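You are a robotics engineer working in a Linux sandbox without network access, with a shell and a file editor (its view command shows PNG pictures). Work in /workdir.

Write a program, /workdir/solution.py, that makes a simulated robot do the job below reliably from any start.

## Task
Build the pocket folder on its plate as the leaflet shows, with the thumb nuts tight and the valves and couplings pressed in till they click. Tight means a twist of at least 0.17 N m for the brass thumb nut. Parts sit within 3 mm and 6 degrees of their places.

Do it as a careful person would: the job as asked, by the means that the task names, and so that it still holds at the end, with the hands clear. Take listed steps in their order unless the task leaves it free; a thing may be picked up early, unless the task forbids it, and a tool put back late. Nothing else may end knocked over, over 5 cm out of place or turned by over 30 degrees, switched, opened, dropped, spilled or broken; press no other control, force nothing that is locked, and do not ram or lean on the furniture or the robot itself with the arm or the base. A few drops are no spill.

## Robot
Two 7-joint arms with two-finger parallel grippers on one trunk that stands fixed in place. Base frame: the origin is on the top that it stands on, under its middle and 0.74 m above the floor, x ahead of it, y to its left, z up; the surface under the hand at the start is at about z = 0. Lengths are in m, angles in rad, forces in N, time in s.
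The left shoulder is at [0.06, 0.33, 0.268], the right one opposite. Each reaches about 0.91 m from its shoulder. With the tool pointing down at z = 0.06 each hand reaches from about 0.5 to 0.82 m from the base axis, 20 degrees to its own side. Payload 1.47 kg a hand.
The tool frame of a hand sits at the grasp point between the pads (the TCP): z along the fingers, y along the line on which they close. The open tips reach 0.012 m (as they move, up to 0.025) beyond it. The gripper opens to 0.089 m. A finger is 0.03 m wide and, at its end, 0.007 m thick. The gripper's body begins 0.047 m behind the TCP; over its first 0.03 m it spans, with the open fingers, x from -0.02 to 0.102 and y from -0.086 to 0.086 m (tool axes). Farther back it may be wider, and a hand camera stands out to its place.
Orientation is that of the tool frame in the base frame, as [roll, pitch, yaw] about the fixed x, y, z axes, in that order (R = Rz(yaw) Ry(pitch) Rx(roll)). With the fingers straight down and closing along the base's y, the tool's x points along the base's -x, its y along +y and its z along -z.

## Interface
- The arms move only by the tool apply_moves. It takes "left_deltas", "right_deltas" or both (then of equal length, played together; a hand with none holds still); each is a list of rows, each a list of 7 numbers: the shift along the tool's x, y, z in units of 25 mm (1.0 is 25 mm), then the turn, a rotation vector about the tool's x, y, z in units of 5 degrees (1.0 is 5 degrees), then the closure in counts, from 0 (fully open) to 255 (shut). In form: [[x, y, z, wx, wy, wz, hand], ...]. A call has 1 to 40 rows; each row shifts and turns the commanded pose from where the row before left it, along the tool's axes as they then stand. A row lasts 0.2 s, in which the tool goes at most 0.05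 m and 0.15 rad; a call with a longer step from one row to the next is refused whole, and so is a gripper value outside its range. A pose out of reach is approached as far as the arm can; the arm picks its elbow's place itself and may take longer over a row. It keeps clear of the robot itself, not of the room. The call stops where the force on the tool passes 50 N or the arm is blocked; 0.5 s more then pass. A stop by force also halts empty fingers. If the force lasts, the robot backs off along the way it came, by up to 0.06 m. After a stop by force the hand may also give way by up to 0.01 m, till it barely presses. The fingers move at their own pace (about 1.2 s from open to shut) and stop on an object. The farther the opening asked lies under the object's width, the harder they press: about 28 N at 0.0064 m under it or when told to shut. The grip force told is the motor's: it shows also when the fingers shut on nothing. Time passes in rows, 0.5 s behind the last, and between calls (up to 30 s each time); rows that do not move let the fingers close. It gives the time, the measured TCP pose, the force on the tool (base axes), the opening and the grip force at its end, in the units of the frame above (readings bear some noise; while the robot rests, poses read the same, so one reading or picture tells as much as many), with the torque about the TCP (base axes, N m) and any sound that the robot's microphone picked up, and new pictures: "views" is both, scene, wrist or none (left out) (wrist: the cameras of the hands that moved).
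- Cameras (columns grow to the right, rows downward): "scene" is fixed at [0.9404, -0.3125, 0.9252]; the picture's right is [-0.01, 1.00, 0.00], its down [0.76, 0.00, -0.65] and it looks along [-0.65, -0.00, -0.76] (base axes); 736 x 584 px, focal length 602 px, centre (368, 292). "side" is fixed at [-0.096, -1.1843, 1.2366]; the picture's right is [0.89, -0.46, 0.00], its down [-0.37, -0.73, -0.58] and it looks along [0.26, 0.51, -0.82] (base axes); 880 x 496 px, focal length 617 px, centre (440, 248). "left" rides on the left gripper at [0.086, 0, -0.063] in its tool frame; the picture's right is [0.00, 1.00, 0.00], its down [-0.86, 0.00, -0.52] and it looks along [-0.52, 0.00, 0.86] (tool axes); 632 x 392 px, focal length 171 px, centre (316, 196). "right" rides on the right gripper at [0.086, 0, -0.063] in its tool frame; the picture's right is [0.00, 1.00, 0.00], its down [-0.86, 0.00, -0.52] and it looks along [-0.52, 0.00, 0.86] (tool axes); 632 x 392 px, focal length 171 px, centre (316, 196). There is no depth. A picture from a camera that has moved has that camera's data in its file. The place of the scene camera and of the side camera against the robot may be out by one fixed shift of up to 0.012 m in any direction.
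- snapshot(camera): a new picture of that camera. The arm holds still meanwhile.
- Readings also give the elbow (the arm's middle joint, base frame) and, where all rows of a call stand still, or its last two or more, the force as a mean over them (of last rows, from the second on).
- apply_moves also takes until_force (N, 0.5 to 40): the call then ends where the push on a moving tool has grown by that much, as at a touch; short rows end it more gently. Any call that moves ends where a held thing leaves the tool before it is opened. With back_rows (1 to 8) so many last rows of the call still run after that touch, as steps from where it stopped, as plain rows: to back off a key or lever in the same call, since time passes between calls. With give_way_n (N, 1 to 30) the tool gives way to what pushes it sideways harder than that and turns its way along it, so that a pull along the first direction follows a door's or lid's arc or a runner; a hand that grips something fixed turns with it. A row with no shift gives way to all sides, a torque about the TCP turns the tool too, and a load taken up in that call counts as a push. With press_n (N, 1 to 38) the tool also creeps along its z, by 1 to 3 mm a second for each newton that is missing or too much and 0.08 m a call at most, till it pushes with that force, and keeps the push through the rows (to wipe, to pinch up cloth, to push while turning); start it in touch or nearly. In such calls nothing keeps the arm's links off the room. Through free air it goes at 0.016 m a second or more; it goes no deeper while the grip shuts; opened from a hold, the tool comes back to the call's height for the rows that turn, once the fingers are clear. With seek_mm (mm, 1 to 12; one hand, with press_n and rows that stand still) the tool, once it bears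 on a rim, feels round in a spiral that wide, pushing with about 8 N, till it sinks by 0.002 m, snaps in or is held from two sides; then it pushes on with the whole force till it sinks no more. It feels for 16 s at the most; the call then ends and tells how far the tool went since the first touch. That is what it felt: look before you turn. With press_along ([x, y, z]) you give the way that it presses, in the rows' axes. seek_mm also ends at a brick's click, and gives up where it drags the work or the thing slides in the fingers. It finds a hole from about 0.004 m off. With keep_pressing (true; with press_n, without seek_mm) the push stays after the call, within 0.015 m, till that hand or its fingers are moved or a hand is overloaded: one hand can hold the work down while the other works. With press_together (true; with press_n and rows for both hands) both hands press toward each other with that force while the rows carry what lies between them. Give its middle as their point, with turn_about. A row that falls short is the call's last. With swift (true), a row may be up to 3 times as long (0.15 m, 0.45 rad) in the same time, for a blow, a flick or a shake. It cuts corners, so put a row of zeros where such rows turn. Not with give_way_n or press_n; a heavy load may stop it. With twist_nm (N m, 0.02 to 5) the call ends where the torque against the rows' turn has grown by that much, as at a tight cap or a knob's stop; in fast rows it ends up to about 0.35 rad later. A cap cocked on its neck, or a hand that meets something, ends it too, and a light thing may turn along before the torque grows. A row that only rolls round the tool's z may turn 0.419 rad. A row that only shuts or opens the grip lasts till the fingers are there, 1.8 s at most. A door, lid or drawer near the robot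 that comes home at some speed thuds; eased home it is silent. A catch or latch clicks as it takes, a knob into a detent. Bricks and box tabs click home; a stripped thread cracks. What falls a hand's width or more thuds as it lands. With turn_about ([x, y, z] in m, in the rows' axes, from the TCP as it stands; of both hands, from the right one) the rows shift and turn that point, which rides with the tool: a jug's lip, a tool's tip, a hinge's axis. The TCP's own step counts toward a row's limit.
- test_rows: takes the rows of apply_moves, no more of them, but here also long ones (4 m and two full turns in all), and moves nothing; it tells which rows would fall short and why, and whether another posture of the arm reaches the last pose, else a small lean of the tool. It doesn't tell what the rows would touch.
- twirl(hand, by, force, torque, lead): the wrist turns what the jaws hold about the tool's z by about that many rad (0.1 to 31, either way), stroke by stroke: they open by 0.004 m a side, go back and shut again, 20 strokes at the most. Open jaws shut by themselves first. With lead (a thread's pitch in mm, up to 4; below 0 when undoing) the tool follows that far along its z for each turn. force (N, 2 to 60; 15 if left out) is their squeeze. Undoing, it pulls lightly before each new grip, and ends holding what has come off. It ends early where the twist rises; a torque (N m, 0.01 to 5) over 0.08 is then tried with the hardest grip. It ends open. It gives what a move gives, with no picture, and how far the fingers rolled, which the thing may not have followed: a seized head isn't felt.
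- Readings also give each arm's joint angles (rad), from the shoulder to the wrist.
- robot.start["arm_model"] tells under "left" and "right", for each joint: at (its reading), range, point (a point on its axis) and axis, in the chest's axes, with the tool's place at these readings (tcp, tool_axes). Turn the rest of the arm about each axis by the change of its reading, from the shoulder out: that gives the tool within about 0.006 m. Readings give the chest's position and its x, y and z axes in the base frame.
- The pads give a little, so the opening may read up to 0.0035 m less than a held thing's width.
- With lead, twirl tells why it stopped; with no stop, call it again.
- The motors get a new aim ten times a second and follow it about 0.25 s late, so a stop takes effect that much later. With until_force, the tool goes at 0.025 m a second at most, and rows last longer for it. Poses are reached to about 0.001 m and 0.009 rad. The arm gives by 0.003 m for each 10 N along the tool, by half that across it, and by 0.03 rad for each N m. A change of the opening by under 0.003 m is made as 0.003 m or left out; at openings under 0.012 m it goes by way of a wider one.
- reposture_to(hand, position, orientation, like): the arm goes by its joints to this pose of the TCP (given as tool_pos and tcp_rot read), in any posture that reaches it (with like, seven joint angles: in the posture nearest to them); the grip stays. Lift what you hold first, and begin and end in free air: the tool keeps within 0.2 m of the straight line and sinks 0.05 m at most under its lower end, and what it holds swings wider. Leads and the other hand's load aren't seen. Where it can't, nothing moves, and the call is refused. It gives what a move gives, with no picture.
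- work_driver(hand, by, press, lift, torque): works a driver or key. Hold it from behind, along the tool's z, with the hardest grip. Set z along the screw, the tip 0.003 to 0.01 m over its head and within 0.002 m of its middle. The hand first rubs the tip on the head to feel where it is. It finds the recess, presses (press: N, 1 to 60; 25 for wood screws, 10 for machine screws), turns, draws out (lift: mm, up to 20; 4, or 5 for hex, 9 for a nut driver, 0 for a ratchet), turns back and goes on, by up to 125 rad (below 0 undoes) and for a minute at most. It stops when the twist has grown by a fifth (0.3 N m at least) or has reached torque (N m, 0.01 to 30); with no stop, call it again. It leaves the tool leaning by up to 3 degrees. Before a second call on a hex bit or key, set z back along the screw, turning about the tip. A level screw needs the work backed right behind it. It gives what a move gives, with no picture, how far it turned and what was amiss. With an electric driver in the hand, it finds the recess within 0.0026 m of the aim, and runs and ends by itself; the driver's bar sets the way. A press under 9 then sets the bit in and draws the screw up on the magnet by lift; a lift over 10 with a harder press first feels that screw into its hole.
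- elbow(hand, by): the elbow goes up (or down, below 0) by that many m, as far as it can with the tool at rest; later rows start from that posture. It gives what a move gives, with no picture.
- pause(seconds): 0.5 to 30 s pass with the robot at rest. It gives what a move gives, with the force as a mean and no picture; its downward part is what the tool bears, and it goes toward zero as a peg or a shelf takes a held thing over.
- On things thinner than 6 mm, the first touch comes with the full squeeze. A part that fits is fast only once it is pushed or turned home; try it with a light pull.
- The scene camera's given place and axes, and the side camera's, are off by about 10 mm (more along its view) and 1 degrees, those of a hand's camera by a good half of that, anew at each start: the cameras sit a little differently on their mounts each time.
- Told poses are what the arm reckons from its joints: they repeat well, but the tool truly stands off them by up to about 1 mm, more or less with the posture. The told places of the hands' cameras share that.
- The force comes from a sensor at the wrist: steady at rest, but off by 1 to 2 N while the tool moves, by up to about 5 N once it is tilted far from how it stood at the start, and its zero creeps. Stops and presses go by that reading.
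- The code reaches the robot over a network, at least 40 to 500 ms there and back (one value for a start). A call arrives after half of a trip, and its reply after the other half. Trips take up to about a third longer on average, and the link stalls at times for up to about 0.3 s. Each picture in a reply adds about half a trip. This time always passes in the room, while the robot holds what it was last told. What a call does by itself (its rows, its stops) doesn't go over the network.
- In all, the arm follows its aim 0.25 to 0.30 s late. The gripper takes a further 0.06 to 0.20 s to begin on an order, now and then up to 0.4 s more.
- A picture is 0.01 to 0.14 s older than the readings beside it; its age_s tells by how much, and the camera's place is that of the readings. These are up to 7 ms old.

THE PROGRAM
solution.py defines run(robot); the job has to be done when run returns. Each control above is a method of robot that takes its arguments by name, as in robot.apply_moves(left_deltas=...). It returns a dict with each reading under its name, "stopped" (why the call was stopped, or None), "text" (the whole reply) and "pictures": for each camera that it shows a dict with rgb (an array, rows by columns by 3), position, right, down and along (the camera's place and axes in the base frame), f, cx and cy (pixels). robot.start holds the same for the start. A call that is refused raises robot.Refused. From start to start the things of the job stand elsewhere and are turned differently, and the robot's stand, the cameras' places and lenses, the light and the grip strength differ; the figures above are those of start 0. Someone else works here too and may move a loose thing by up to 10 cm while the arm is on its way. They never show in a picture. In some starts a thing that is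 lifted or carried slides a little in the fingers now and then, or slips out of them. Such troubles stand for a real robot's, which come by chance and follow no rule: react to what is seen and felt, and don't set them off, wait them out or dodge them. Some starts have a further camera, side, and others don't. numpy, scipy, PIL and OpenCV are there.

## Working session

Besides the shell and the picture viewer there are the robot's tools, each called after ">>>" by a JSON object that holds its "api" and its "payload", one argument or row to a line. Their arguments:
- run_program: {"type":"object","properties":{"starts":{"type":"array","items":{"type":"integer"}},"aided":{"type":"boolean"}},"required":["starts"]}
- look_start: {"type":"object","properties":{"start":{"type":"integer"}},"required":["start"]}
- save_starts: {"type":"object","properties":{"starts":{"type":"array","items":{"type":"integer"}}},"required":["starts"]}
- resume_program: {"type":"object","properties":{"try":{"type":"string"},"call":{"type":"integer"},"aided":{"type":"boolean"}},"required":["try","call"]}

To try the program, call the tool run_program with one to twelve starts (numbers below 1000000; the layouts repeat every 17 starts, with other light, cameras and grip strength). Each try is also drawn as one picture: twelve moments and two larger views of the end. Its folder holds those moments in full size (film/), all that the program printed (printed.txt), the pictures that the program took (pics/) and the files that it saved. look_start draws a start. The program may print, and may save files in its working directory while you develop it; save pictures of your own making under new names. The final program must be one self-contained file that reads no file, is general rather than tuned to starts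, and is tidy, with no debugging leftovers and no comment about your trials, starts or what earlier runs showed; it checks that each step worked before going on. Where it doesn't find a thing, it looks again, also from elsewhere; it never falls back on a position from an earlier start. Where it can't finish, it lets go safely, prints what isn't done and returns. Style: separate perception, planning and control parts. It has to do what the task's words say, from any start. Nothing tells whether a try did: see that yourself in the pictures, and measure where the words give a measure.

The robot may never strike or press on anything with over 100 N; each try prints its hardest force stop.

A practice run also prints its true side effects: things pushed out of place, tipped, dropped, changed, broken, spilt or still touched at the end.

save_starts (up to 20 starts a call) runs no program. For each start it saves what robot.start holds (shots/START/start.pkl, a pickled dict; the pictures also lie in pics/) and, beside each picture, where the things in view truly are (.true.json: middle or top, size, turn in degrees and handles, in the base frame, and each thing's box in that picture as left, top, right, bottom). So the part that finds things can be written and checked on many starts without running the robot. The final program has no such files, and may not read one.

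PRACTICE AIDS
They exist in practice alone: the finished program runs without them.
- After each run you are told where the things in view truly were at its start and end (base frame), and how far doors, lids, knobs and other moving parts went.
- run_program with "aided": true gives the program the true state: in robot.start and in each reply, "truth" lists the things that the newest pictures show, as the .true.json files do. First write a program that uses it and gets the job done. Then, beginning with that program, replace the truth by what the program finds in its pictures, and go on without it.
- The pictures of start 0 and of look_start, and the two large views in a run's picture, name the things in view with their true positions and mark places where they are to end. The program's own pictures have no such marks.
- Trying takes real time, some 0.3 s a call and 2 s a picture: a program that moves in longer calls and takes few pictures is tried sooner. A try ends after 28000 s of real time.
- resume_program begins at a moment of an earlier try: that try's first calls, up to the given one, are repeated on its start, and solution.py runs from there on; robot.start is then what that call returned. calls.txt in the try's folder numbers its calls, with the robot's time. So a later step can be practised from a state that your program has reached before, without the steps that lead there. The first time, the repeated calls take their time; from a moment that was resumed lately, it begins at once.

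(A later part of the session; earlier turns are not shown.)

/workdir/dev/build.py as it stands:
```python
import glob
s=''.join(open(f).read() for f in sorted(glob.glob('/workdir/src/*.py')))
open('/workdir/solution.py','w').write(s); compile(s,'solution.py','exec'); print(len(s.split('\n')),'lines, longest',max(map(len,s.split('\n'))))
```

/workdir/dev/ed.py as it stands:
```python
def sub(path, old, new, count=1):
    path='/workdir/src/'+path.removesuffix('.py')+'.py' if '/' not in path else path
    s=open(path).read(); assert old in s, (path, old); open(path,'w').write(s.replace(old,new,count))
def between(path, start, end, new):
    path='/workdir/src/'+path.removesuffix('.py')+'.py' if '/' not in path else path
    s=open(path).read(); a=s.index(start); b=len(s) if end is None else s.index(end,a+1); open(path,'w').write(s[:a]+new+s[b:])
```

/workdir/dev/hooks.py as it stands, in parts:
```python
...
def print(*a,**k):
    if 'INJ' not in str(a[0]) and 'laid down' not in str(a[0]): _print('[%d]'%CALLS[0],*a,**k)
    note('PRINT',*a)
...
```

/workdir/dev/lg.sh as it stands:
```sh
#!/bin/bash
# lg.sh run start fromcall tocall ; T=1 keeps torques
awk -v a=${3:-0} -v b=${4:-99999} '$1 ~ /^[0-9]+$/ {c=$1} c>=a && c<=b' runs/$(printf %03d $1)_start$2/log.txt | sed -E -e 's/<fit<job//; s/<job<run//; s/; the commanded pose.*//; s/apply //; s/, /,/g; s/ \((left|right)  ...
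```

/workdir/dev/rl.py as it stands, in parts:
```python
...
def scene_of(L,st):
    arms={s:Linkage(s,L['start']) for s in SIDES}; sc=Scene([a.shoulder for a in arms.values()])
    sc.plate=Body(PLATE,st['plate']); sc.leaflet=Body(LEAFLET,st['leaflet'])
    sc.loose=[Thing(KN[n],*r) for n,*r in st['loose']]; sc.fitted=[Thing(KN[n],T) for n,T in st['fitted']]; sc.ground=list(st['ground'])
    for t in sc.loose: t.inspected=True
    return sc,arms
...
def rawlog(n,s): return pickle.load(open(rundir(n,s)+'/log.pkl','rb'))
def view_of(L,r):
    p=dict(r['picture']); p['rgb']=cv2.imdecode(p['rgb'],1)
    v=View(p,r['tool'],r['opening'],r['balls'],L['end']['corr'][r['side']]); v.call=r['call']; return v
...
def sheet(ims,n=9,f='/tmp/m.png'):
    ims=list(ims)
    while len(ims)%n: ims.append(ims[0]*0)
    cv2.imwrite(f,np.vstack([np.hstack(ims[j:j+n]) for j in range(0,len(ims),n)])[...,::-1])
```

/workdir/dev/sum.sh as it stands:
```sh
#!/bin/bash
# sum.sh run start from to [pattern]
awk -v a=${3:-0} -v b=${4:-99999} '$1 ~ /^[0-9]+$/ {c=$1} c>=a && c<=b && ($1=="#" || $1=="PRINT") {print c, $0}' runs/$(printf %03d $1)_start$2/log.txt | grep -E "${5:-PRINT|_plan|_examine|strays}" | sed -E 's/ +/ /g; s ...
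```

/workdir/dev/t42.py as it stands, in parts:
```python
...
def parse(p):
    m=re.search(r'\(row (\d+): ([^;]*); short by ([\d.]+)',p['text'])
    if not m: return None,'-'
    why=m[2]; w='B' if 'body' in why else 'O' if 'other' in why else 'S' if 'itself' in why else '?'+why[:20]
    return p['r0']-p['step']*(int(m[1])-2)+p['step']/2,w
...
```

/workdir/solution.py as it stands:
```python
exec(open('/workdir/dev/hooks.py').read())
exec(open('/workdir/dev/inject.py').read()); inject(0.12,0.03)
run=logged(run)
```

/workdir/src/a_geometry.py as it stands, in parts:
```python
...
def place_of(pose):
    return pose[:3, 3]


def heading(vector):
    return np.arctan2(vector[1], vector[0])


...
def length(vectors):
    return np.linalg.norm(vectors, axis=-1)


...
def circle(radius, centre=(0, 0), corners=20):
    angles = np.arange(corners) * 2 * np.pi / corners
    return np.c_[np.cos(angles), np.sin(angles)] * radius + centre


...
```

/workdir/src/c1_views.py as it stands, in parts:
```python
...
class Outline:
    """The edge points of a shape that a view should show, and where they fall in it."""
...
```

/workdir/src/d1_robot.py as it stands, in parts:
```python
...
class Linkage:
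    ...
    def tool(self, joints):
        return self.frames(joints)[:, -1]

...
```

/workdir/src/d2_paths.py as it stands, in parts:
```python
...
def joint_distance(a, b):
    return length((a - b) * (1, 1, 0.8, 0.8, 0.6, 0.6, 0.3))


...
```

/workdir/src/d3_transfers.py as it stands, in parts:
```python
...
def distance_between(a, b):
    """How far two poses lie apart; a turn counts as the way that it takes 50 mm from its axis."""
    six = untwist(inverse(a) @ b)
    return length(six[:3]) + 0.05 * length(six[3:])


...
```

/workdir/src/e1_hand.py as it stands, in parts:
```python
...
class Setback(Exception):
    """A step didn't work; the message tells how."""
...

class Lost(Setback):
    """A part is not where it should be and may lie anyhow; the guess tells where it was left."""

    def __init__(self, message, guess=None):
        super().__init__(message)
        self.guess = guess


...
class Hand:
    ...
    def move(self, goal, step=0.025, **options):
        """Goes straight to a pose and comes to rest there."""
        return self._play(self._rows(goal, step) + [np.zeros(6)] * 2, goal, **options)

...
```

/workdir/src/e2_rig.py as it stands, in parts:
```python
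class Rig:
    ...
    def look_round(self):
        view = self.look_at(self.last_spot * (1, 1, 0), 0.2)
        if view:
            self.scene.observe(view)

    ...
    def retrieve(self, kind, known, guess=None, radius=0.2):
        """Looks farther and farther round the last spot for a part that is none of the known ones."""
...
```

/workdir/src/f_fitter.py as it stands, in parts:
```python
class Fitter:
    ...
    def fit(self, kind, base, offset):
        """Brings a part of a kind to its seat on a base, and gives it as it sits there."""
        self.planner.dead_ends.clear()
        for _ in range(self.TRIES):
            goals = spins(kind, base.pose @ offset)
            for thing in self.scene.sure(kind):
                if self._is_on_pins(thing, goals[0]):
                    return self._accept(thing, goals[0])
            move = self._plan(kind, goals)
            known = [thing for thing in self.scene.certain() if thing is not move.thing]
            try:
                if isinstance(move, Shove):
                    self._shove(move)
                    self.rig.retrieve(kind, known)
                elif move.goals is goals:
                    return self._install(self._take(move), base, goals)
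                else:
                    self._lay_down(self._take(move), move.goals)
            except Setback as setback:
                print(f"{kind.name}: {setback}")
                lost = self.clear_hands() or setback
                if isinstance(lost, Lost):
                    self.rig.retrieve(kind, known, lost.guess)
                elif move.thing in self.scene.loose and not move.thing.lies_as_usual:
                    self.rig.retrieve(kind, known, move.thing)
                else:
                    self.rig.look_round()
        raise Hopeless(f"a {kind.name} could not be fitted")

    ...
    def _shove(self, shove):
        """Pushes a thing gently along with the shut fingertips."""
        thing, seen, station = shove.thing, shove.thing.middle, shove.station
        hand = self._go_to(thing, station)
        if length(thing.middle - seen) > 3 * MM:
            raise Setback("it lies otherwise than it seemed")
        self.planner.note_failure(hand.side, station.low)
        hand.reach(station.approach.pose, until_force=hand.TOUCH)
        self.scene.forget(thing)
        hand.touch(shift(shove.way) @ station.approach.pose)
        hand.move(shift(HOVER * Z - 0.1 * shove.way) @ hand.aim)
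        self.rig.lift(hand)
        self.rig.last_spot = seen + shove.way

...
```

View /tmp/m.png

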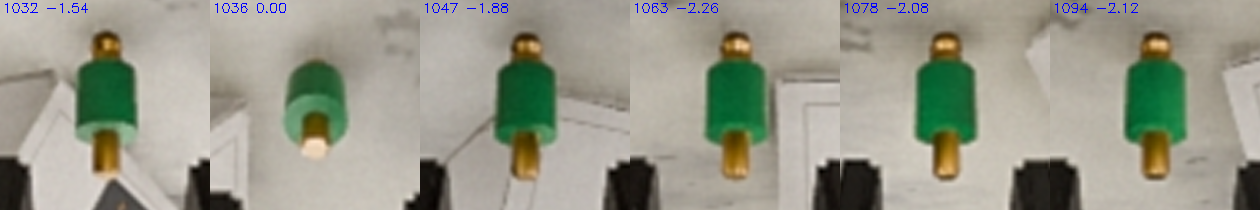

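```bash
cd /workdir; cat > /tmp/e.py <<'E'
exec(open('/workdir/dev/ed.py').read())
sub('e1_hand','''class Lost(Setback):''','''class Misjudged(Setback):
    """A close view has shown that a part lies otherwise than the move was planned for."""


class Lost(Setback):''')
s=open('/workdir/src/f_fitter.py').read()
s=s.replace('raise Setback("it lies otherwise than it seemed")','raise Misjudged("it lies otherwise than it seemed")')
open('/workdir/src/f_fitter.py','w').write(s)
sub('f_fitter','''                elif move.thing in self.scene.loose and not move.thing.lies_as_usual:
                    self.rig.retrieve(kind, known, move.thing)
                else:
                    self.rig.look_round()
''','''                elif move.thing.lies_as_usual or move.thing not in self.scene.loose:
                    self.rig.look_round()
                elif not isinstance(setback, Misjudged):
                    self.rig.retrieve(kind, known, move.thing)
''')
E
python /tmp/e.py; W=170 dev/sum.sh 49 188 480 660 "PRINT|_plan|_examine|confirm" | head -40; W=190 dev/lg.sh 49 188 535 541;  W=170 dev/sum.sh 49 189 740 840 "PRINT|_plan|_examine|confirm" | head -40; W=210 dev/lg.sh 49 189 776 784
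```

```text
497 _plan thumb nut right c6.0 tilt-0 op12 at [.518 -.477 .007]
502 confirm True ev .90 sup 356 [.5188 -.4779 .0067]
509 PRINT thumb nut: INJ
521 _examine guess [.4 -.391 .027] ev .45 -> ev -.02 [.399 -.386 .029] down [.96 . -.28] floor 15.9 cpu 1.8
533 _examine guess [.524 -.592 .007] ev .84 -> ev .66 [.523 -.592 .007] down [. -. 1.] floor .0 cpu 1.5
533 _plan RELAY down [. -. 1.] thumb nut right c3.4 tilt0 op12 at [.523 -.592 .007] cpu 1.6
537 confirm True ev .72 sup 120 [.5227 -.5919 .0069] cpu 1.3
540 PRINT thumb nut: the right hand met something on its way
550 _examine guess [.523 -.592 .007] ev .66 -> ev .65 [.523 -.592 .007] down [. . 1.] floor -.1 cpu 1.5
550 _plan RELAY down [. . 1.] thumb nut right c3.1 tilt-0 op12 at [.523 -.592 .007] cpu 1.8
553 confirm True ev .68 sup 115 [.523 -.5918 .0069] cpu 1.2
556 PRINT thumb nut: the right hand met something on its way
566 _examine guess [.523 -.592 .007] ev .65 -> ev .66 [.523 -.592 .007] down [. -. 1.] floor -.0 cpu 1.5
566 _plan RELAY down [. -. 1.] thumb nut right c3.0 tilt-0 op12 at [.523 -.592 .007] cpu 1.6
569 confirm True ev .71 sup 120 [.5229 -.5919 .0069]
572 PRINT thumb nut: the right hand met something on its way
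582 _examine guess [.523 -.592 .007] ev .66 -> ev .68 [.523 -.592 .007] down [. . 1.] floor .0 cpu 1.5
582 _plan RELAY down [. . 1.] thumb nut right c3.4 tilt0 op12 at [.523 -.592 .007] cpu 1.8
585 confirm True ev .74 sup 126 [.523 -.5915 .007]
588 PRINT thumb nut: the right hand met something on its way
598 _examine guess [.523 -.592 .007] ev .68 -> ev .78 [.523 -.592 .007] down [. -. 1.] floor -.1 cpu 1.4
598 _plan RELAY down [. -. 1.] thumb nut right c2.9 tilt0 op12 at [.523 -.592 .007] cpu 1.7
601 confirm True ev .77 sup 166 [.5228 -.5918 .0069] cpu 1.1
604 PRINT thumb nut: the right hand met something on its way
614 _examine guess [.523 -.592 .007] ev .78 -> ev .80 [.523 -.592 .007] down [. . 1.] floor -.1 cpu 1.6
614 _plan RELAY down [. . 1.] thumb nut right c3.0 tilt-0 op12 at [.523 -.592 .007] cpu 1.6
617 confirm True ev .75 sup 172 [.5229 -.5917 .0068] cpu 1.2
633 PRINT thumb nut: it has been laid down and must be looked at anew
642 _examine guess [.16 .04 .007] ev .00 -> ev .77 [.161 .04 .007] down [. -. 1.] floor -.1 cpu 1.5
642 _plan RELAY down [1. -. -.] thumb nut left c6.6 tilt60 op12 at [.161 .04 .007] cpu 2.5
650 confirm True ev .81 sup 163 [.1603 .04 .0069]
535 1201s r repos travel<arrive<_go_to [ 523.1 -592.1 112.3] F [-0.3,0.0,0.0] w 0.0352 q [-0.611,0.344,0.105,1.946,-0.049,0.857,-1.653]
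536 1202s r reach<arrive<_go_to [ 523. -592.2 72.5] F [-0.2,-0.2,-0.2] w 0.0352
537 snap right _go_to<_take<fit view 74
 # confirm True ev 0.72 sup 120 [ 0.5227 -0.5919 0.0069] cpu 1.3
538 1206s r reach<_take<fit [ 523. -592.2 72.6] F [-0.2,-0.2,-0.2] w 0.0352
539 1209s r reach<_take<fit [ 523.9 -591.6 38.5] F [0.0,0.0,0.6] w 0.0352 stopped in row 2: touch
540 1211s r _take<fit<run [ 521.1 -592.4 72.3] F [-0.4,-0.1,-0.1] w 0.0352
PRINT thumb nut: the right hand met something on its way
541 1212s r lift<clear_hands<fit [ 521.2 -592.3 109. ] F [-0.3,0.0,-0.3] w 0.0352
762 _plan thumb nut left c9.8 tilt-30 op12 at [.098 .252 .007] cpu 19.6
778 confirm True ev .83 sup 274 [.0977 .2514 .0069]
783 PRINT thumb nut: the left hand fell short of its goal
787 _plan thumb nut left c15.5 tilt-30 op12 at [.098 .251 .007] cpu 22.1
792 confirm True ev .81 sup 349 [.0976 .2516 .0069]
797 PRINT thumb nut: the left hand fell short of its goal
801 _plan RELAY down [-. -. -1.] thumb nut left c6.8 tilt52 op12 at [.098 .251 .007] cpu 11.8
805 confirm True ev .85 sup 432 [.098 .2516 .007]
810 PRINT thumb nut: the left hand fell short of its goal
815 _plan RELAY down [-. -. -1.] thumb nut left c7.9 tilt52 op12 at [.098 .251 .007] cpu 12.3
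819 confirm True ev .85 sup 514 [.0982 .2513 .007]
776 1506s l repos travel<arrive<_go_to [114.5 222.6 115.8] F [-0.1,0.1,0.1] w 0.0361 q [-0.813,1.625,1.911,2.815,-0.798,1.998,1.108]
777 1508s l reach<arrive<_go_to [114.8 222.8 83.3] F [-0.2,0.3,0.0] w 0.0361
778 snap left _go_to<_take<fit view 87
 # confirm True ev 0.83 sup 274 [0.0977 0.2514 0.0069]
779 1510s l reach<_take<fit [114.8 222.7 83.3] F [-0.2,0.2,0.0] w 0.0361
780 1512s l reach<_take<fit [105.1 238.8 50.7] F [0.0,0.0,-0.2] w 0.0361 left hand out of reach,approached as far as the arm can: row 3 (row 3: the arm would meet the robot's body; short by 0.02 m and 0.0 rad)
781 1513s l reach<_take<fit [105. 238.7 50.7] F [-0.1,0.1,-0.3] w 0.0361 left hand out of reach,approached as far as the arm can: row 1 (row 1: the arm would meet the robot's body; short by 0.023 m and 0.0 rad)
782 1514s l reach<_take<fit [105. 238.7 50.7] F [0.0,0.0,-0.4] w 0.0361 left hand out of reach,approached as far as the arm can: row 1 (row 1: the arm would meet the robot's body; short by 0.023 m and 0.0 rad)
783 1515s l _take<fit<run [114.2 222.5 83. ] F [-0.1,0.1,-0.5] w 0.0361
PRINT thumb nut: the left hand fell short of its goal
784 1517s l lift<clear_hands<fit [114.1 222.5 113.6] F [0.2,0.0,-0.1] w 0.0361
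```

```bash
cd /workdir; grep -E "^(539|555|571|587|603|619) " runs/049_start188/log.txt | cut -c1-260; cat > /tmp/a.py <<'E'
exec(open('/workdir/dev/rl.py').read())
L=rawlog(49,188); ims=[]
for r in L['views']:
    if r['call'] in (537,553,601,617):
        v=view_of(L,r); im=v.colours.clip(0,255).astype(np.uint8).copy(); sc,arms=scene_of(L,r['state'])
        for b in sc.loose+[sc.leaflet]:
            for q in Outline(v,b.shape,b.pose).pixels: cv2.circle(im,tuple(map(int,q)),0,(255,0,0),-1)
        ims.append(im); print(np.degrees(heading(r['tool'][:3,0])))
sheet(ims,2)
E
OMP_NUM_THREADS=1 python /tmp/a.py
```

```text
539 1209s r apply reach<_take<fit [ 523.9 -591.6   38.5] F [0.0, 0.0, 0.6] T [-0.04, 0.0, -0.03] w 0.0352 stopped in row 2 (right hand): the force on the tool changed by as much as was asked; the commanded pose now lies on the row's line, as far along as the t
555 1240s r apply reach<_take<fit [ 525.1 -591.9   38.8] F [-0.2, 0.1, 0.2] T [-0.07, -0.01, -0.01] w 0.0352 stopped in row 3 (right hand): the force on the tool changed by as much as was asked; the commanded pose now lies on the row's line, as far along as th
571 1272s r apply reach<_take<fit [ 529.6 -598.9   37.5] F [-0.1, 1.1, 1.5] T [0.0, -0.04, -0.04] w 0.0355 stopped in row 3 (right hand): the force on the tool changed by as much as was asked; the commanded pose now lies on the row's line, as far along as the 
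587 1302s r apply reach<_take<fit [ 524.2 -591.2   38.5] F [-0.4, -0.1, 0.4] T [-0.01, -0.04, -0.01] w 0.0355 stopped in row 2 (right hand): the force on the tool changed by as much as was asked; the commanded pose now lies on the row's line, as far along as t
603 1334s r apply reach<_take<fit [ 524.5 -590.9   34.2] F [-0.2, 0.8, 1.1] T [-0.02, 0.01, -0.03] w 0.0355 stopped in row 3 (right hand): the force on the tool changed by as much as was asked; the commanded pose now lies on the row's line, as far along as the
619 1369s r apply reach<_take<fit [ 524.9 -584.8   30.4] F [0.6, 0.3, 4.6] T [0.0, 0.09, -0.01] w 0.0352
67.32254092787173
-127.02474318050352
34.492059266875565
88.17820467063369
```

View /tmp/m.png

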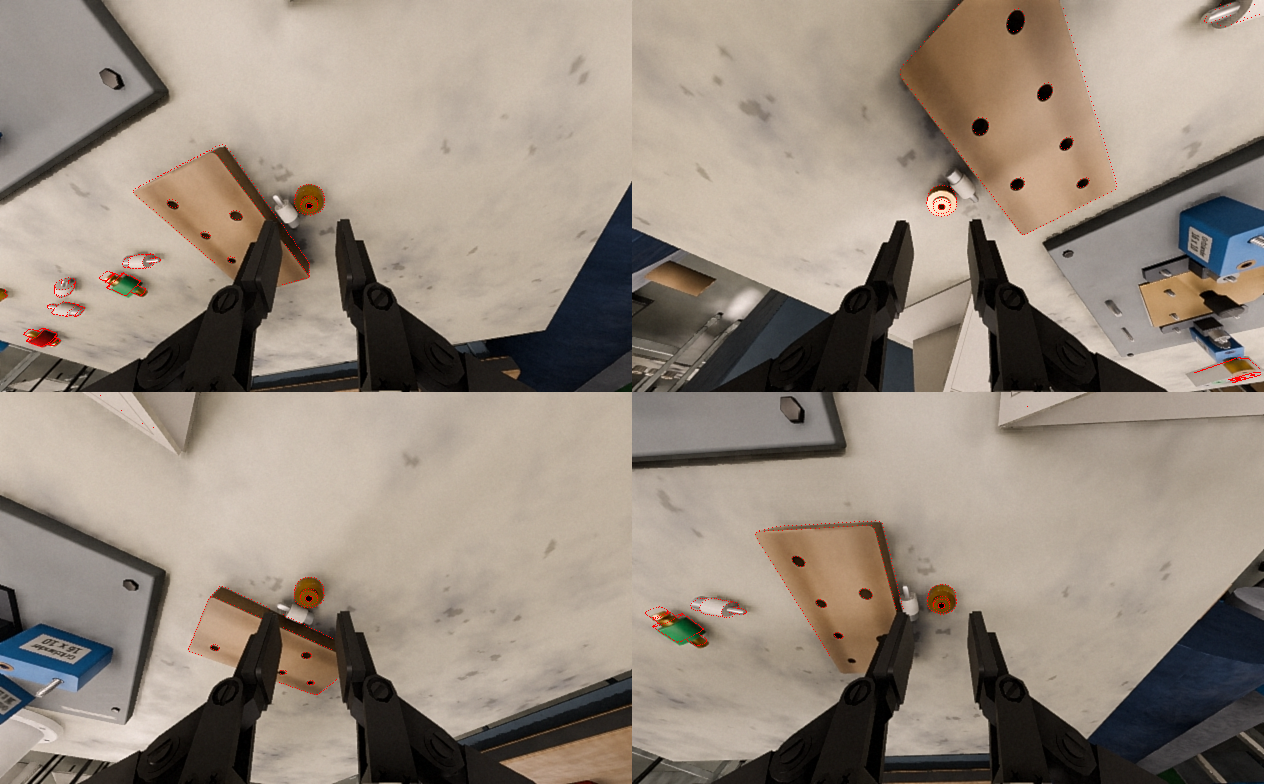

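```bash
cd /workdir; grep -n "failures\|note_failure\|barred" src/*.py; sed -n '/^class Planner/,/def placings/p' src/d3_transfers.py | head -150
```

```text
src/d3_transfers.py:216:        self.failures, self.dead_ends, self.floor = [], [], LEAFLET_HEIGHT
src/d3_transfers.py:295:    def note_failure(self, side, joints, for_good=False):
src/d3_transfers.py:296:        self.failures += [(side, joints)] * (2 if for_good else 1)
src/d3_transfers.py:299:        """What it costs that a hand has failed near this pose; too many failures rule it out."""
src/d3_transfers.py:301:        near = [(where, tried) for where, tried in self.failures
src/e2_rig.py:33:            self.planner.note_failure(hand.side, goal)
src/e2_rig.py:73:            self.planner.note_failure(hand.side, station.low, for_good=isinstance(setback, Barred))
src/f_fitter.py:67:            self.planner.failures.clear()
src/f_fitter.py:95:        self.planner.note_failure(hand.side, station.low)
src/f_fitter.py:111:                self.planner.note_failure(hand.side, station.low)
src/f_fitter.py:121:            self.planner.note_failure(hand.side, station.low, for_good=isinstance(setback, Barred))
src/f_fitter.py:317:                self.planner.note_failure(station.side, station.low, for_good=True)
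class Planner:
    """Chooses hands, grips and postures.  The hand that doesn't work is taken to be parked."""

    AWKWARD, LONGEST_SHOVE = 8.5, 0.07

    def __init__(self, scene, arms, parked):
        self.scene, self.arms, self.parked = scene, arms, parked
        self.failures, self.dead_ends, self.floor = [], [], LEAFLET_HEIGHT
        self._stations, self._daring = {}, 0.0

    def choose_parking(self):
        """Has each arm wait turned outward, as far back as its surroundings need."""
        for side, arm in self.arms.items():
            space = self.space(side, FULL_OPENING, self.scene.obstacles())
            for yaw in SIDES[side] * np.array([90, 115, 140]) * DEG:
                pose = planar(*arm.shoulder[:2], yaw) @ shift((0.37, 0, 0.38)) @ pointing(0)
                if space.tool_room(pose)[0] >= space.LIMIT:
                    break
            postures = arm.solve(pose)
            self.parked[side] = postures[strain(postures).argmin()]

    def space(self, side, opening, obstacles, load=None, other_joints=None, daring=0.0):
        other = OTHER[side]
        joints = self.parked[other] if other_joints is None else other_joints
        return Workspace(self.arms[side], arm_balls(self.arms[other], joints), obstacles, self.floor,
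                         opening, load, daring)

    def _least_daring(self, attempt):
        """The first thing that an attempt finds as it may come closer and closer to the robot itself."""
        for self._daring in (0.0, 7 * MM, 16 * MM):
            self._stations.clear()
            found = attempt()
            if found:
                break
        return found

    def nearer_side(self, point):
        return min(SIDES, key=lambda side: length(point[:2] - self.arms[side].shoulder[:2]))

    def lookouts(self, side, opening, mount, spot, distance, near, yaws, tilts, overhead):
        """Postures in which the hand's camera faces a spot or is right over it, the best first."""
        space = self.space(side, opening, self.scene.obstacles())
        found = []
        for (rank, tilt), yaw in itertools.product(enumerate(tilts), yaws):
            camera = pointing(yaw, tilt) @ mount
            eye = spot + distance * (Z if overhead else -camera[:3, 2])
            pose = shift(eye - place_of(camera)) @ pointing(yaw, tilt)
            if len(found) < 12 and space.tool_room(pose)[0] > 0.02:
                found += [(cost + 0.6 * min(rank, 1) + self._doubt(side, joints), joints)
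                          for cost, joints in itertools.islice(space.postures(pose, near), 1)]
        return [joints for _, joints in by_cost(found)]

    def _station(self, side, approach, load, obstacles, near):
        """How an arm gets down along an approach from the height at which it travels, or None."""
        key = side, approach.opening, (np.round([*approach.pose.flat, *approach.back], 4) + 0).tobytes()
        if key not in self._stations:
            space = self.space(side, approach.opening, obstacles, load, daring=self._daring)
            self._stations[key] = self._way_down(side, space, approach, near)
        return self._stations[key]

    def _way_down(self, side, space, approach, near):
        hover = shift(approach.back) @ approach.pose
        top = space.load.at(approach.pose).tops().max() if space.load else 0
        rise = max(max(TRAVEL_HEIGHT, top) - space.tool.at(hover).floors().min(), 0) * Z
        ways = [[shift(share * (rise + retreat * self.away_from_other(side, hover))) @ hover
                 for share in (0, 0.33, 0.67, 1)] for retreat in (0, 0.03, 0.06)]
        ways = [way for way in ways
                if space.tool.at(way).gaps(space.obstacles, space.LIMIT).min() > 2 * MM]
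        lows = space.postures(approach.pose, near, space.SHY_AT_WORK)
        way_in = [shift(share * approach.back) @ approach.pose for share in (0.25, 0.5, 0.75)]
        found = []
        for cost, low in itertools.islice(lows, 4 if ways else 0):
            for way in ways:
                postures = space.arm.follow(low, way_in + way)
                if postures is None or space.arm_room(postures, space.SHY_AT_WORK).min() < 0:
                    continue
                room = space.arm_room(postures[-1])[0]
                doubt = self._doubt(side, low) + self._doubt(side, postures[-1])
                if room > 0 and doubt < np.inf:
                    total = cost + approach.cost + cramp(room) + cramp(space.tool_room(way[-1])[0])
                    found.append(Station(total + doubt, approach, side, postures[-1], low))
                    if not doubt:
                        return by_cost(found)[0]
                    break
        return by_cost(found)[0] if found else None

    def note_failure(self, side, joints, for_good=False):
        self.failures += [(side, joints)] * (2 if for_good else 1)

    def _doubt(self, side, joints):
        """What it costs that a hand has failed near this pose; too many failures rule it out."""
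        pose = self.arms[side].tool(joints)[0]
        near = [(where, tried) for where, tried in self.failures
                if distance_between(self.arms[where].tool(tried)[0], pose) < 0.025]
        own = [tried for where, tried in near if where == side]
        same = sum(joint_distance(tried, joints) < 0.3 for tried in own)
        return 3 * len(near) + same if same < 2 and len(own) < 4 else np.inf

    def away_from_other(self, side, pose):
        return unit((place_of(pose) - self.arms[OTHER[side]].shoulder) * (1, 1, 0))

    def _stations_for(self, side, approaches, load, obstacles, near):
        return by_cost(filter(None, (self._station(side, approach, load, obstacles, near)
                                     for approach in approaches)))

    def placings(self, side, held, width, goals, near):
```

```bash
cd /workdir; cat > /tmp/e.py <<'E'
exec(open('/workdir/dev/ed.py').read())
sub('d3_transfers','''        """What it costs that a hand has failed near this pose; too many failures rule it out."""
        pose = self.arms[side].tool(joints)[0]
        near = [(where, tried) for where, tried in self.failures
                if distance_between(self.arms[where].tool(tried)[0], pose) < 0.025]
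        own = [tried for where, tried in near if where == side]
        same = sum(joint_distance(tried, joints) < 0.3 for tried in own)
        return 3 * len(near) + same if same < 2 and len(own) < 4 else np.inf
''','''        """What it costs that a hand has failed near this pose, or there with its fingers on this line.

        Too many failures rule the pose out.
        """
        pose = self.arms[side].tool(joints)[0]
        here = [failure for failure in self.failures if length(place_of(failure.pose - pose)) < 0.025]
        near = [failure for failure in here if distance_between(failure.pose, pose) < 0.025]
        own = [failure for failure in near if failure.side == side]
        same = sum(joint_distance(failure.joints, joints) < 0.3 for failure in own)
        in_line = sum((failure.pose[:3, 1] @ pose[:3, 1]) ** 4 for failure in here)
        return 3 * len(near) + same + in_line if same < 2 and len(own) < 4 else np.inf
''')
sub('d3_transfers','''        self.failures += [(side, joints)] * (2 if for_good else 1)
''','''        self.failures += [Failure(side, joints, self.arms[side].tool(joints)[0])] * (2 if for_good else 1)
''')
E
python /tmp/e.py; grep -n "namedtuple" -B3 src/d3_transfers.py; grep -n "def distance_between" -A5 src/a_geometry.py; W=170 dev/sum.sh 49 185 290 440 "PRINT|_plan|_examine|confirm" | head -40; W=230 dev/lg.sh 49 185 308 337
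```

```text
12-# A grip gives the tool's pose in the thing's frame.  An approach leads to the tool's pose at
13-# a thing or a seat, from a hover that lies one step back.  A station adds the hand, its posture
14-# over the hover at the height at which it travels, and its posture at the approach's end.
15:Grip = namedtuple("Grip", "cost tool width")
16:Approach = namedtuple("Approach", "cost pose back opening")
17:Station = namedtuple("Station", "cost approach side joints low")
18:Transfer = namedtuple("Transfer", "cost thing grip station goals")
19:Shove = namedtuple("Shove", "cost thing station way")
290 PRINT cylinder: INJ
302 _examine guess [.072 -.036 .014] ev .71 -> ev .80 [.073 -.035 .015] down [-. 1. -.] floor -.2 cpu 3.2
302 _plan RELAY down [-. 1. -.] cylinder left c11.3 tilt60 op12 at [.073 -.035 .015] cpu 2.1
309 confirm True ev .76 sup 120 [.0727 -.0354 .0147] cpu 1.2
314 PRINT cylinder: the left hand fell short of its goal
326 _examine guess [.073 -.035 .015] ev .80 -> ev .90 [.073 -.036 .014] down [-. 1. .01] floor -.8 cpu 7.7
326 _plan RELAY down [-1. -. -.] cylinder left c7.4 tilt52 op12 at [.073 -.036 .014] cpu 3.8
336 PRINT cylinder: the left arm found no way
344 _examine guess [.073 -.036 .014] ev .90 -> ev .91 [.073 -.036 .014] down [-. 1. .01] floor -.7 cpu 5.0
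344 _plan RELAY down [-1. -. -.] cylinder left c10.9 tilt52 op12 at [.073 -.036 .014] cpu 3.7
354 PRINT cylinder: the left arm found no way
362 _examine guess [.073 -.036 .014] ev .91 -> ev .91 [.073 -.036 .015] down [-. 1. .01] floor -.5 cpu 6.5
362 _plan RELAY down [-1. -. -.] cylinder left c14.1 tilt52 op12 at [.073 -.036 .015] cpu 3.9
372 PRINT cylinder: the left arm found no way
381 _examine guess [.073 -.036 .015] ev .91 -> ev .87 [.073 -.036 .015] down [-. 1. .01] floor -.4 cpu 5.4
381 _plan RELAY down [-1. -. -.] cylinder left c17.0 tilt52 op12 at [.073 -.036 .015] cpu 3.9
390 PRINT cylinder: the left arm found no way
398 _examine guess [.073 -.036 .015] ev .87 -> ev .91 [.073 -.036 .015] down [-. 1. .01] floor -.6 cpu 5.2
398 _plan RELAY down [-1. -. -.] cylinder right c13.7 tilt52 op12 at [.073 -.036 .015] cpu 3.5
405 confirm True ev .71 sup 288 [.0734 -.0347 .0145] cpu 1.2
410 PRINT cylinder: the right hand fell short of its goal
419 _examine guess [.073 -.035 .015] ev .91 -> ev .82 [.074 -.035 .015] down [-. 1. .] floor -.1 cpu 5.4
419 _plan RELAY down [-. 1. .] cylinder left c9.7 tilt-22 op12 at [.074 -.035 .015] cpu 2.0
428 confirm True ev .83 sup 234 [.0732 -.0361 .0147] cpu 1.5
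308 644s l reach<arrive<_go_to [ 92.2 -82.9 67.8] F [0.6,0.3,-0.1] w 0.0672
309 snap left _go_to<_take<fit view 55
 # confirm True ev 0.76 sup 120 [ 0.0727 -0.0354 0.0147] cpu 1.2
310 646s l reach<_take<fit [ 91.4 -83.9 67.8] F [0.6,0.3,-0.3] w 0.0672
311 649s l reach<_take<fit [ 63.3 -48.4 42.1] F [0.8,0.4,-0.5] w 0.0672 left hand out of reach,approached as far as the arm can: row 3 (row 3: the arm would meet the robot's body; short by 0.007 m and 0.0 rad)
312 650s l reach<_take<fit [ 63. -48.3 41.9] F [0.7,0.4,-0.7] w 0.0672 left hand out of reach,approached as far as the arm can: row 1 (row 1: the arm would meet the robot's body; short by 0.008 m and 0.0 rad)
313 651s l reach<_take<fit [ 63. -48.3 41.9] F [0.4,0.4,-0.3] w 0.0672 left hand out of reach,approached as far as the arm can: row 1 (row 1: the arm would meet the robot's body; short by 0.008 m and 0.0 rad)
314 653s l _take<fit<run [ 91. -82.7 68.2] F [0.7,0.6,-0.5] w 0.0672
PRINT cylinder: the left hand fell short of its goal
315 654s l lift<clear_hands<fit [ 91.4 -83.2 107.7] F [0.7,0.5,-0.5] w 0.0672
316 656s l repos travel<look<look_at [ 91.1 -58. 132.1] F [0.3,0.5,-0.3] w 0.0672 q [0.368,0.316,1.072,2.119,-0.047,1.244,-2.541]
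317 658s l look<look_at<_examine [ 90.8 -58.5 132.4] F [0.5,0.6,-0.2] w 0.0672
318 snap left look<look_at<_examine view 56
319 659s l repos travel<look<look_at [ 95.5 -53.8 145.7] F [0.2,0.6,-0.3] w 0.0672 q [0.346,0.251,1.094,2.121,-0.033,1.274,-2.107]
320 662s l repos travel<look<look_at [ 85.3 -78. 151. ] F [0.5,0.5,-0.2] w 0.0672 q [0.789,-0.054,0.71,2.307,0.054,0.956,-0.689]
321 664s l repos travel<look<look_at [ 83.4 -55.4 134.2] F [0.5,0.5,0.4] w 0.0672 q [0.981,-0.159,0.527,2.482,0.112,0.803,0.354]
322 666s l look<look_at<_examine [ 83.4 -55.5 134.1] F [0.5,0.5,0.3] w 0.0672
323 snap left look<look_at<_examine view 57
324 667s l repos travel<look<look_at [ 89.8 -50.3 133.7] F [0.2,0.4,-0.2] w 0.0672 q [1.353,-0.155,0.141,2.501,0.028,0.794,0.747]
325 669s l look<look_at<_examine [ 89.8 -50.6 134. ] F [0.2,0.3,-0.2] w 0.0672
326 snap left look<look_at<_examine view 58
 # _examine guess [ 0.073 -0.035 0.015] ev 0.80 -> ev 0.90 [ 0.073 -0.036 0.014] down [-0. 1. 0.01] floor -0.8 cpu 7.7
 # search True lacks []
 # _plan RELAY down [-1. -0. -0.] cylinder left c7.4 tilt52 op12 at [ 0.073 -0.036 0.014] cpu 3.8
327 682s l set_opening<_go_to<_take [ 89.8 -50.6 134. ] F [0.2,0.5,-0.3] w 0.0425
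328 684s l repos travel<arrive<_go_to [152.6 -18. 148.2] F [0.4,1.0,-0.4] w 0.0425 q [0.065,0.082,0.888,2.311,0.586,1.278,-0.293]
328 REFUSED reposture_to travel<arrive<_go_to it found no way there; nothing [0.133 0.063 0.116] [-1.43 0.63 2.02 2.93 0.51 0.76 -2.15]
329 686s l repos travel<arrive<_go_to [131.1 42.3 94.7] F [0.4,1.2,0.1] w 0.0425 q [-0.688,0.368,1.459,2.623,0.536,1.016,-1.211]
329 REFUSED reposture_to travel<arrive<_go_to it found no way there; nothing [0.133 0.063 0.116] [-1.43 0.63 2.02 2.93 0.51 0.76 -2.15]
330 688s l repos travel<arrive<_go_to [123.7 53.2 103.8] F [-0.2,1.4,-0.2] w 0.0425 q [-1.063,0.492,1.751,2.78,0.531,0.887,-1.684]
330 REFUSED reposture_to travel<arrive<_go_to it found no way there; nothing [0.133 0.063 0.116] [-1.43 0.63 2.02 2.93 0.51 0.76 -2.15]
331 689s l repos travel<arrive<_go_to [126. 56.8 110.4] F [0.1,0.9,0.1] w 0.0425 q [-1.22,0.625,1.845,2.866,0.438,0.789,-1.852]
331 REFUSED reposture_to travel<arrive<_go_to it found no way there; nothing [0.133 0.063 0.116] [-1.43 0.63 2.02 2.93 0.51 0.76 -2.15]
332 691s l repos travel<arrive<_go_to [149.4 58. 121.1] F [-0.3,1.0,-0.1] w 0.0425 q [-1.374,0.648,1.998,2.873,0.368,0.768,-2.152]
332 REFUSED reposture_to travel<arrive<_go_to it found no way there; nothing [0.133 0.063 0.116] [-1.43 0.63 2.02 2.93 0.51 0.76 -2.15]
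332 REFUSED reposture_to travel<arrive<_go_to it found no way there; nothing [0.141 0.06 0.119] [-1.4 0.64 2.01 2.9 0.44 0.76 -2.15]
333 692s l repos travel<arrive<_go_to [145.5 58.3 120. ] F [-0.1,1.1,0.1] w 0.0425 q [-1.353,0.693,1.953,2.89,0.323,0.747,-2.096]
333 REFUSED reposture_to travel<arrive<_go_to it found no way there; nothing [0.141 0.06 0.119] [-1.4 0.64 2.01 2.9 0.44 0.76 -2.15]
333 REFUSED reposture_to travel<arrive<_go_to it found no way there; nothing [0.133 0.063 0.116] [-1.43 0.63 2.02 2.93 0.51 0.76 -2.15]
333 REFUSED reposture_to travel<arrive<_go_to it found no way there; nothing [0.139 0.06 0.118] [-1.39 0.66 1.99 2.91 0.41 0.75 -2.12]
333 REFUSED reposture_to travel<arrive<_go_to it found no way there; nothing [0.142 0.059 0.119] [-1.37 0.68 1.97 2.9 0.37 0.75 -2.11]
333 REFUSED reposture_to travel<arrive<_go_to it found no way there; nothing [0.139 0.06 0.118] [-1.39 0.66 1.99 2.91 0.41 0.75 -2.12]
333 REFUSED reposture_to travel<arrive<_go_to it found no way there; nothing [0.133 0.063 0.116] [-1.43 0.63 2.02 2.93 0.51 0.76 -2.15]
333 REFUSED reposture_to travel<arrive<_go_to it found no way there; nothing [0.139 0.06 0.118] [-1.39 0.66 1.99 2.91 0.41 0.75 -2.12]
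333 REFUSED reposture_to travel<arrive<_go_to it found no way there; nothing [0.142 0.059 0.119] [-1.37 0.68 1.97 2.9 0.37 0.75 -2.11]
333 REFUSED reposture_to travel<arrive<_go_to it found no way there; nothing [0.139 0.06 0.118] [-1.39 0.66 1.99 2.91 0.41 0.75 -2.12]
333 REFUSED reposture_to travel<arrive<_go_to it found no way there; nothing [0.142 0.059 0.119] [-1.37 0.68 1.97 2.9 0.37 0.75 -2.11]
333 REFUSED reposture_to travel<arrive<_go_to it found no way there; nothing [0.139 0.06 0.118] [-1.39 0.66 1.99 2.91 0.41 0.75 -2.12]
334 696s l repos travel<arrive<_go_to [145.5 58.4 120. ] F [-0.2,1.1,0.2] w 0.0425 q [-1.354,0.691,1.955,2.89,0.323,0.747,-2.096]
334 REFUSED reposture_to travel<arrive<_go_to it found no way there; nothing [0.133 0.063 0.116] [-1.43 0.63 2.02 2.93 0.51 0.76 -2.15]
334 REFUSED reposture_to travel<arrive<_go_to it found no way there; nothing [0.139 0.061 0.118] [-1.39 0.66 1.99 2.91 0.41 0.75 -2.12]
334 REFUSED reposture_to travel<arrive<_go_to it found no way there; nothing [0.142 0.059 0.119] [-1.37 0.68 1.97 2.9 0.37 0.75 -2.11]
334 REFUSED reposture_to travel<arrive<_go_to it found no way there; nothing [0.139 0.061 0.118] [-1.39 0.66 1.99 2.91 0.41 0.75 -2.12]
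334 REFUSED reposture_to travel<arrive<_go_to it found no way there; nothing [0.142 0.059 0.119] [-1.37 0.68 1.97 2.9 0.37 0.75 -2.11]
334 REFUSED reposture_to travel<arrive<_go_to it found no way there; nothing [0.139 0.061 0.118] [-1.39 0.66 1.99 2.91 0.41 0.75 -2.12]
334 REFUSED reposture_to travel<arrive<_go_to it found no way there; nothing [0.133 0.063 0.116] [-1.43 0.63 2.02 2.93 0.51 0.76 -2.15]
334 REFUSED reposture_to travel<arrive<_go_to it found no way there; nothing [0.139 0.061 0.118] [-1.39 0.66 1.99 2.91 0.41 0.75 -2.12]
334 REFUSED reposture_to travel<arrive<_go_to it found no way there; nothing [0.142 0.059 0.119] [-1.37 0.68 1.97 2.9 0.37 0.75 -2.11]
334 REFUSED reposture_to travel<arrive<_go_to it found no way there; nothing [0.139 0.061 0.118] [-1.39 0.66 1.99 2.91 0.41 0.75 -2.12]
334 REFUSED reposture_to travel<arrive<_go_to it found no way there; nothing [0.142 0.059 0.119] [-1.37 0.68 1.97 2.9 0.37 0.75 -2.11]
334 REFUSED reposture_to travel<arrive<_go_to it found no way there; nothing [0.139 0.061 0.118] [-1.39 0.66 1.99 2.91 0.41 0.75 -2.12]
335 699s l repos travel<arrive<_go_to [145.5 58.4 120. ] F [-0.1,1.0,-0.1] w 0.0425 q [-1.354,0.691,1.955,2.89,0.323,0.747,-2.096]
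335 REFUSED reposture_to travel<arrive<_go_to it found no way there; nothing [0.133 0.063 0.116] [-1.43 0.63 2.02 2.93 0.51 0.76 -2.15]
335 REFUSED reposture_to travel<arrive<_go_to it found no way there; nothing [0.139 0.061 0.118] [-1.39 0.66 1.99 2.91 0.41 0.75 -2.12]
335 REFUSED reposture_to travel<arrive<_go_to it found no way there; nothing [0.142 0.059 0.119] [-1.37 0.68 1.97 2.9 0.37 0.75 -2.11]
335 REFUSED reposture_to travel<arrive<_go_to it found no way there; nothing [0.139 0.061 0.118] [-1.39 0.66 1.99 2.91 0.41 0.75 -2.12]
335 REFUSED reposture_to travel<arrive<_go_to it found no way there; nothing [0.142 0.059 0.119] [-1.37 0.68 1.97 2.9 0.37 0.75 -2.11]
335 REFUSED reposture_to travel<arrive<_go_to it found no way there; nothing [0.139 0.061 0.118] [-1.39 0.66 1.99 2.91 0.41 0.75 -2.12]
336 701s l repos travel<arrive<_go_to [145.5 58.4 120. ] F [0.0,1.1,0.2] w 0.0425 q [-1.354,0.691,1.955,2.89,0.323,0.747,-2.096]
336 REFUSED reposture_to travel<arrive<_go_to it found no way there; nothing [0.133 0.063 0.116] [-1.43 0.63 2.02 2.93 0.51 0.76 -2.15]
336 REFUSED reposture_to travel<arrive<_go_to it found no way there; nothing [0.139 0.061 0.118] [-1.39 0.66 1.99 2.91 0.41 0.75 -2.12]
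336 REFUSED reposture_to travel<arrive<_go_to it found no way there; nothing [0.142 0.059 0.119] [-1.37 0.68 1.97 2.9 0.37 0.75 -2.11]
336 REFUSED reposture_to travel<arrive<_go_to it found no way there; nothing [0.139 0.061 0.118] [-1.39 0.66 1.99 2.91 0.41 0.75 -2.12]
336 REFUSED reposture_to travel<arrive<_go_to it found no way there; nothing [0.142 0.059 0.119] [-1.37 0.68 1.97 2.9 0.37 0.75 -2.11]
336 REFUSED reposture_to travel<arrive<_go_to it found no way there; nothing [0.139 0.061 0.118] [-1.39 0.66 1.99 2.91 0.41 0.75 -2.12]
PRINT cylinder: the left arm found no way
337 705s l repos travel<look<look_at [ 87.4 -147. 156. ] F [0.2,0.8,0.0] w 0.0425 q [0.098,0.353,1.262,2.208,0.323,0.813,-0.223]
```

```bash
cd /workdir; cat > /tmp/e.py <<'E'
exec(open('/workdir/dev/ed.py').read())
sub('d3_transfers','''Shove = namedtuple("Shove", "cost thing station way")
''','''Shove = namedtuple("Shove", "cost thing station way")
Failure = namedtuple("Failure", "side joints pose")
''')
E
python /tmp/e.py; python dev/build.py; awk 'length>110' solution.py; sed -n 1,45p solution.py; grep -n "^# [A-Z][a-z ]*$" solution.py; grep -nE "open\(|pickle|import " solution.py; grep -niE "#.*(trial|start [0-9]|earlier run|debug|todo)" solution.py; python - <<'E'
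import ast,re,collections
s=open('/workdir/solution.py').read(); t=ast.parse(s)
names=collections.Counter(re.findall(r'[A-Za-z_][A-Za-z_0-9]*',s))
for n in ast.walk(t):
    if isinstance(n,(ast.FunctionDef,ast.ClassDef)) and names[n.name]<2: print('unused def',n.name)
    if isinstance(n,ast.Name) and isinstance(n.ctx,ast.Store) and names[n.id]<2: print('unused name',n.id,n.lineno)
    if isinstance(n,ast.Attribute) and isinstance(n.ctx,ast.Store) and names[n.attr]<2: print('unused attr',n.attr,n.lineno)
E
```

```text
3325 lines, longest 110
"""Builds the pocket folder on its plate, step by step as the leaflet shows.

The file has six parts: geometry, models of the things, perception, planning,
control and the job itself.  Poses are 4 x 4 matrices, lengths are in metres.
"""

import functools
import itertools
from collections import namedtuple

import cv2
import numpy as np
from scipy import ndimage
from scipy.sparse.csgraph import dijkstra
from scipy.spatial import Delaunay
from scipy.spatial.transform import Rotation

MM = 0.001
DEG = np.pi / 180
X, Y, Z = np.eye(3)


# =============================================================================
# Geometry
# =============================================================================

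def frame(rotation=np.eye(3), position=(0, 0, 0)):
    pose = np.eye(4)
    pose[:3, :3] = rotation
    pose[:3, 3] = position
    return pose


def shift(vector):
    return frame(position=vector)


def turn(axis, angle):
    return frame(Rotation.from_rotvec(np.asarray(axis, float) * angle).as_matrix())


def planar(x, y, yaw, z=0.0):
    return shift((x, y, z)) @ turn(Z, yaw)


24:# Geometry
276:# Models
646:# Perception
1613:# Planning
2421:# Control
3285:# The job
7:import functools
8:import itertools
9:from collections import namedtuple
11:import cv2
12:import numpy as np
13:from scipy import ndimage
14:from scipy.sparse.csgraph import dijkstra
15:from scipy.spatial import Delaunay
16:from scipy.spatial.transform import Rotation
unused def __getitem__
```

```bash
cd /workdir; cp -r src bak/src20; cp solution.py bak/solution20.py
```

```text
(no output)
```

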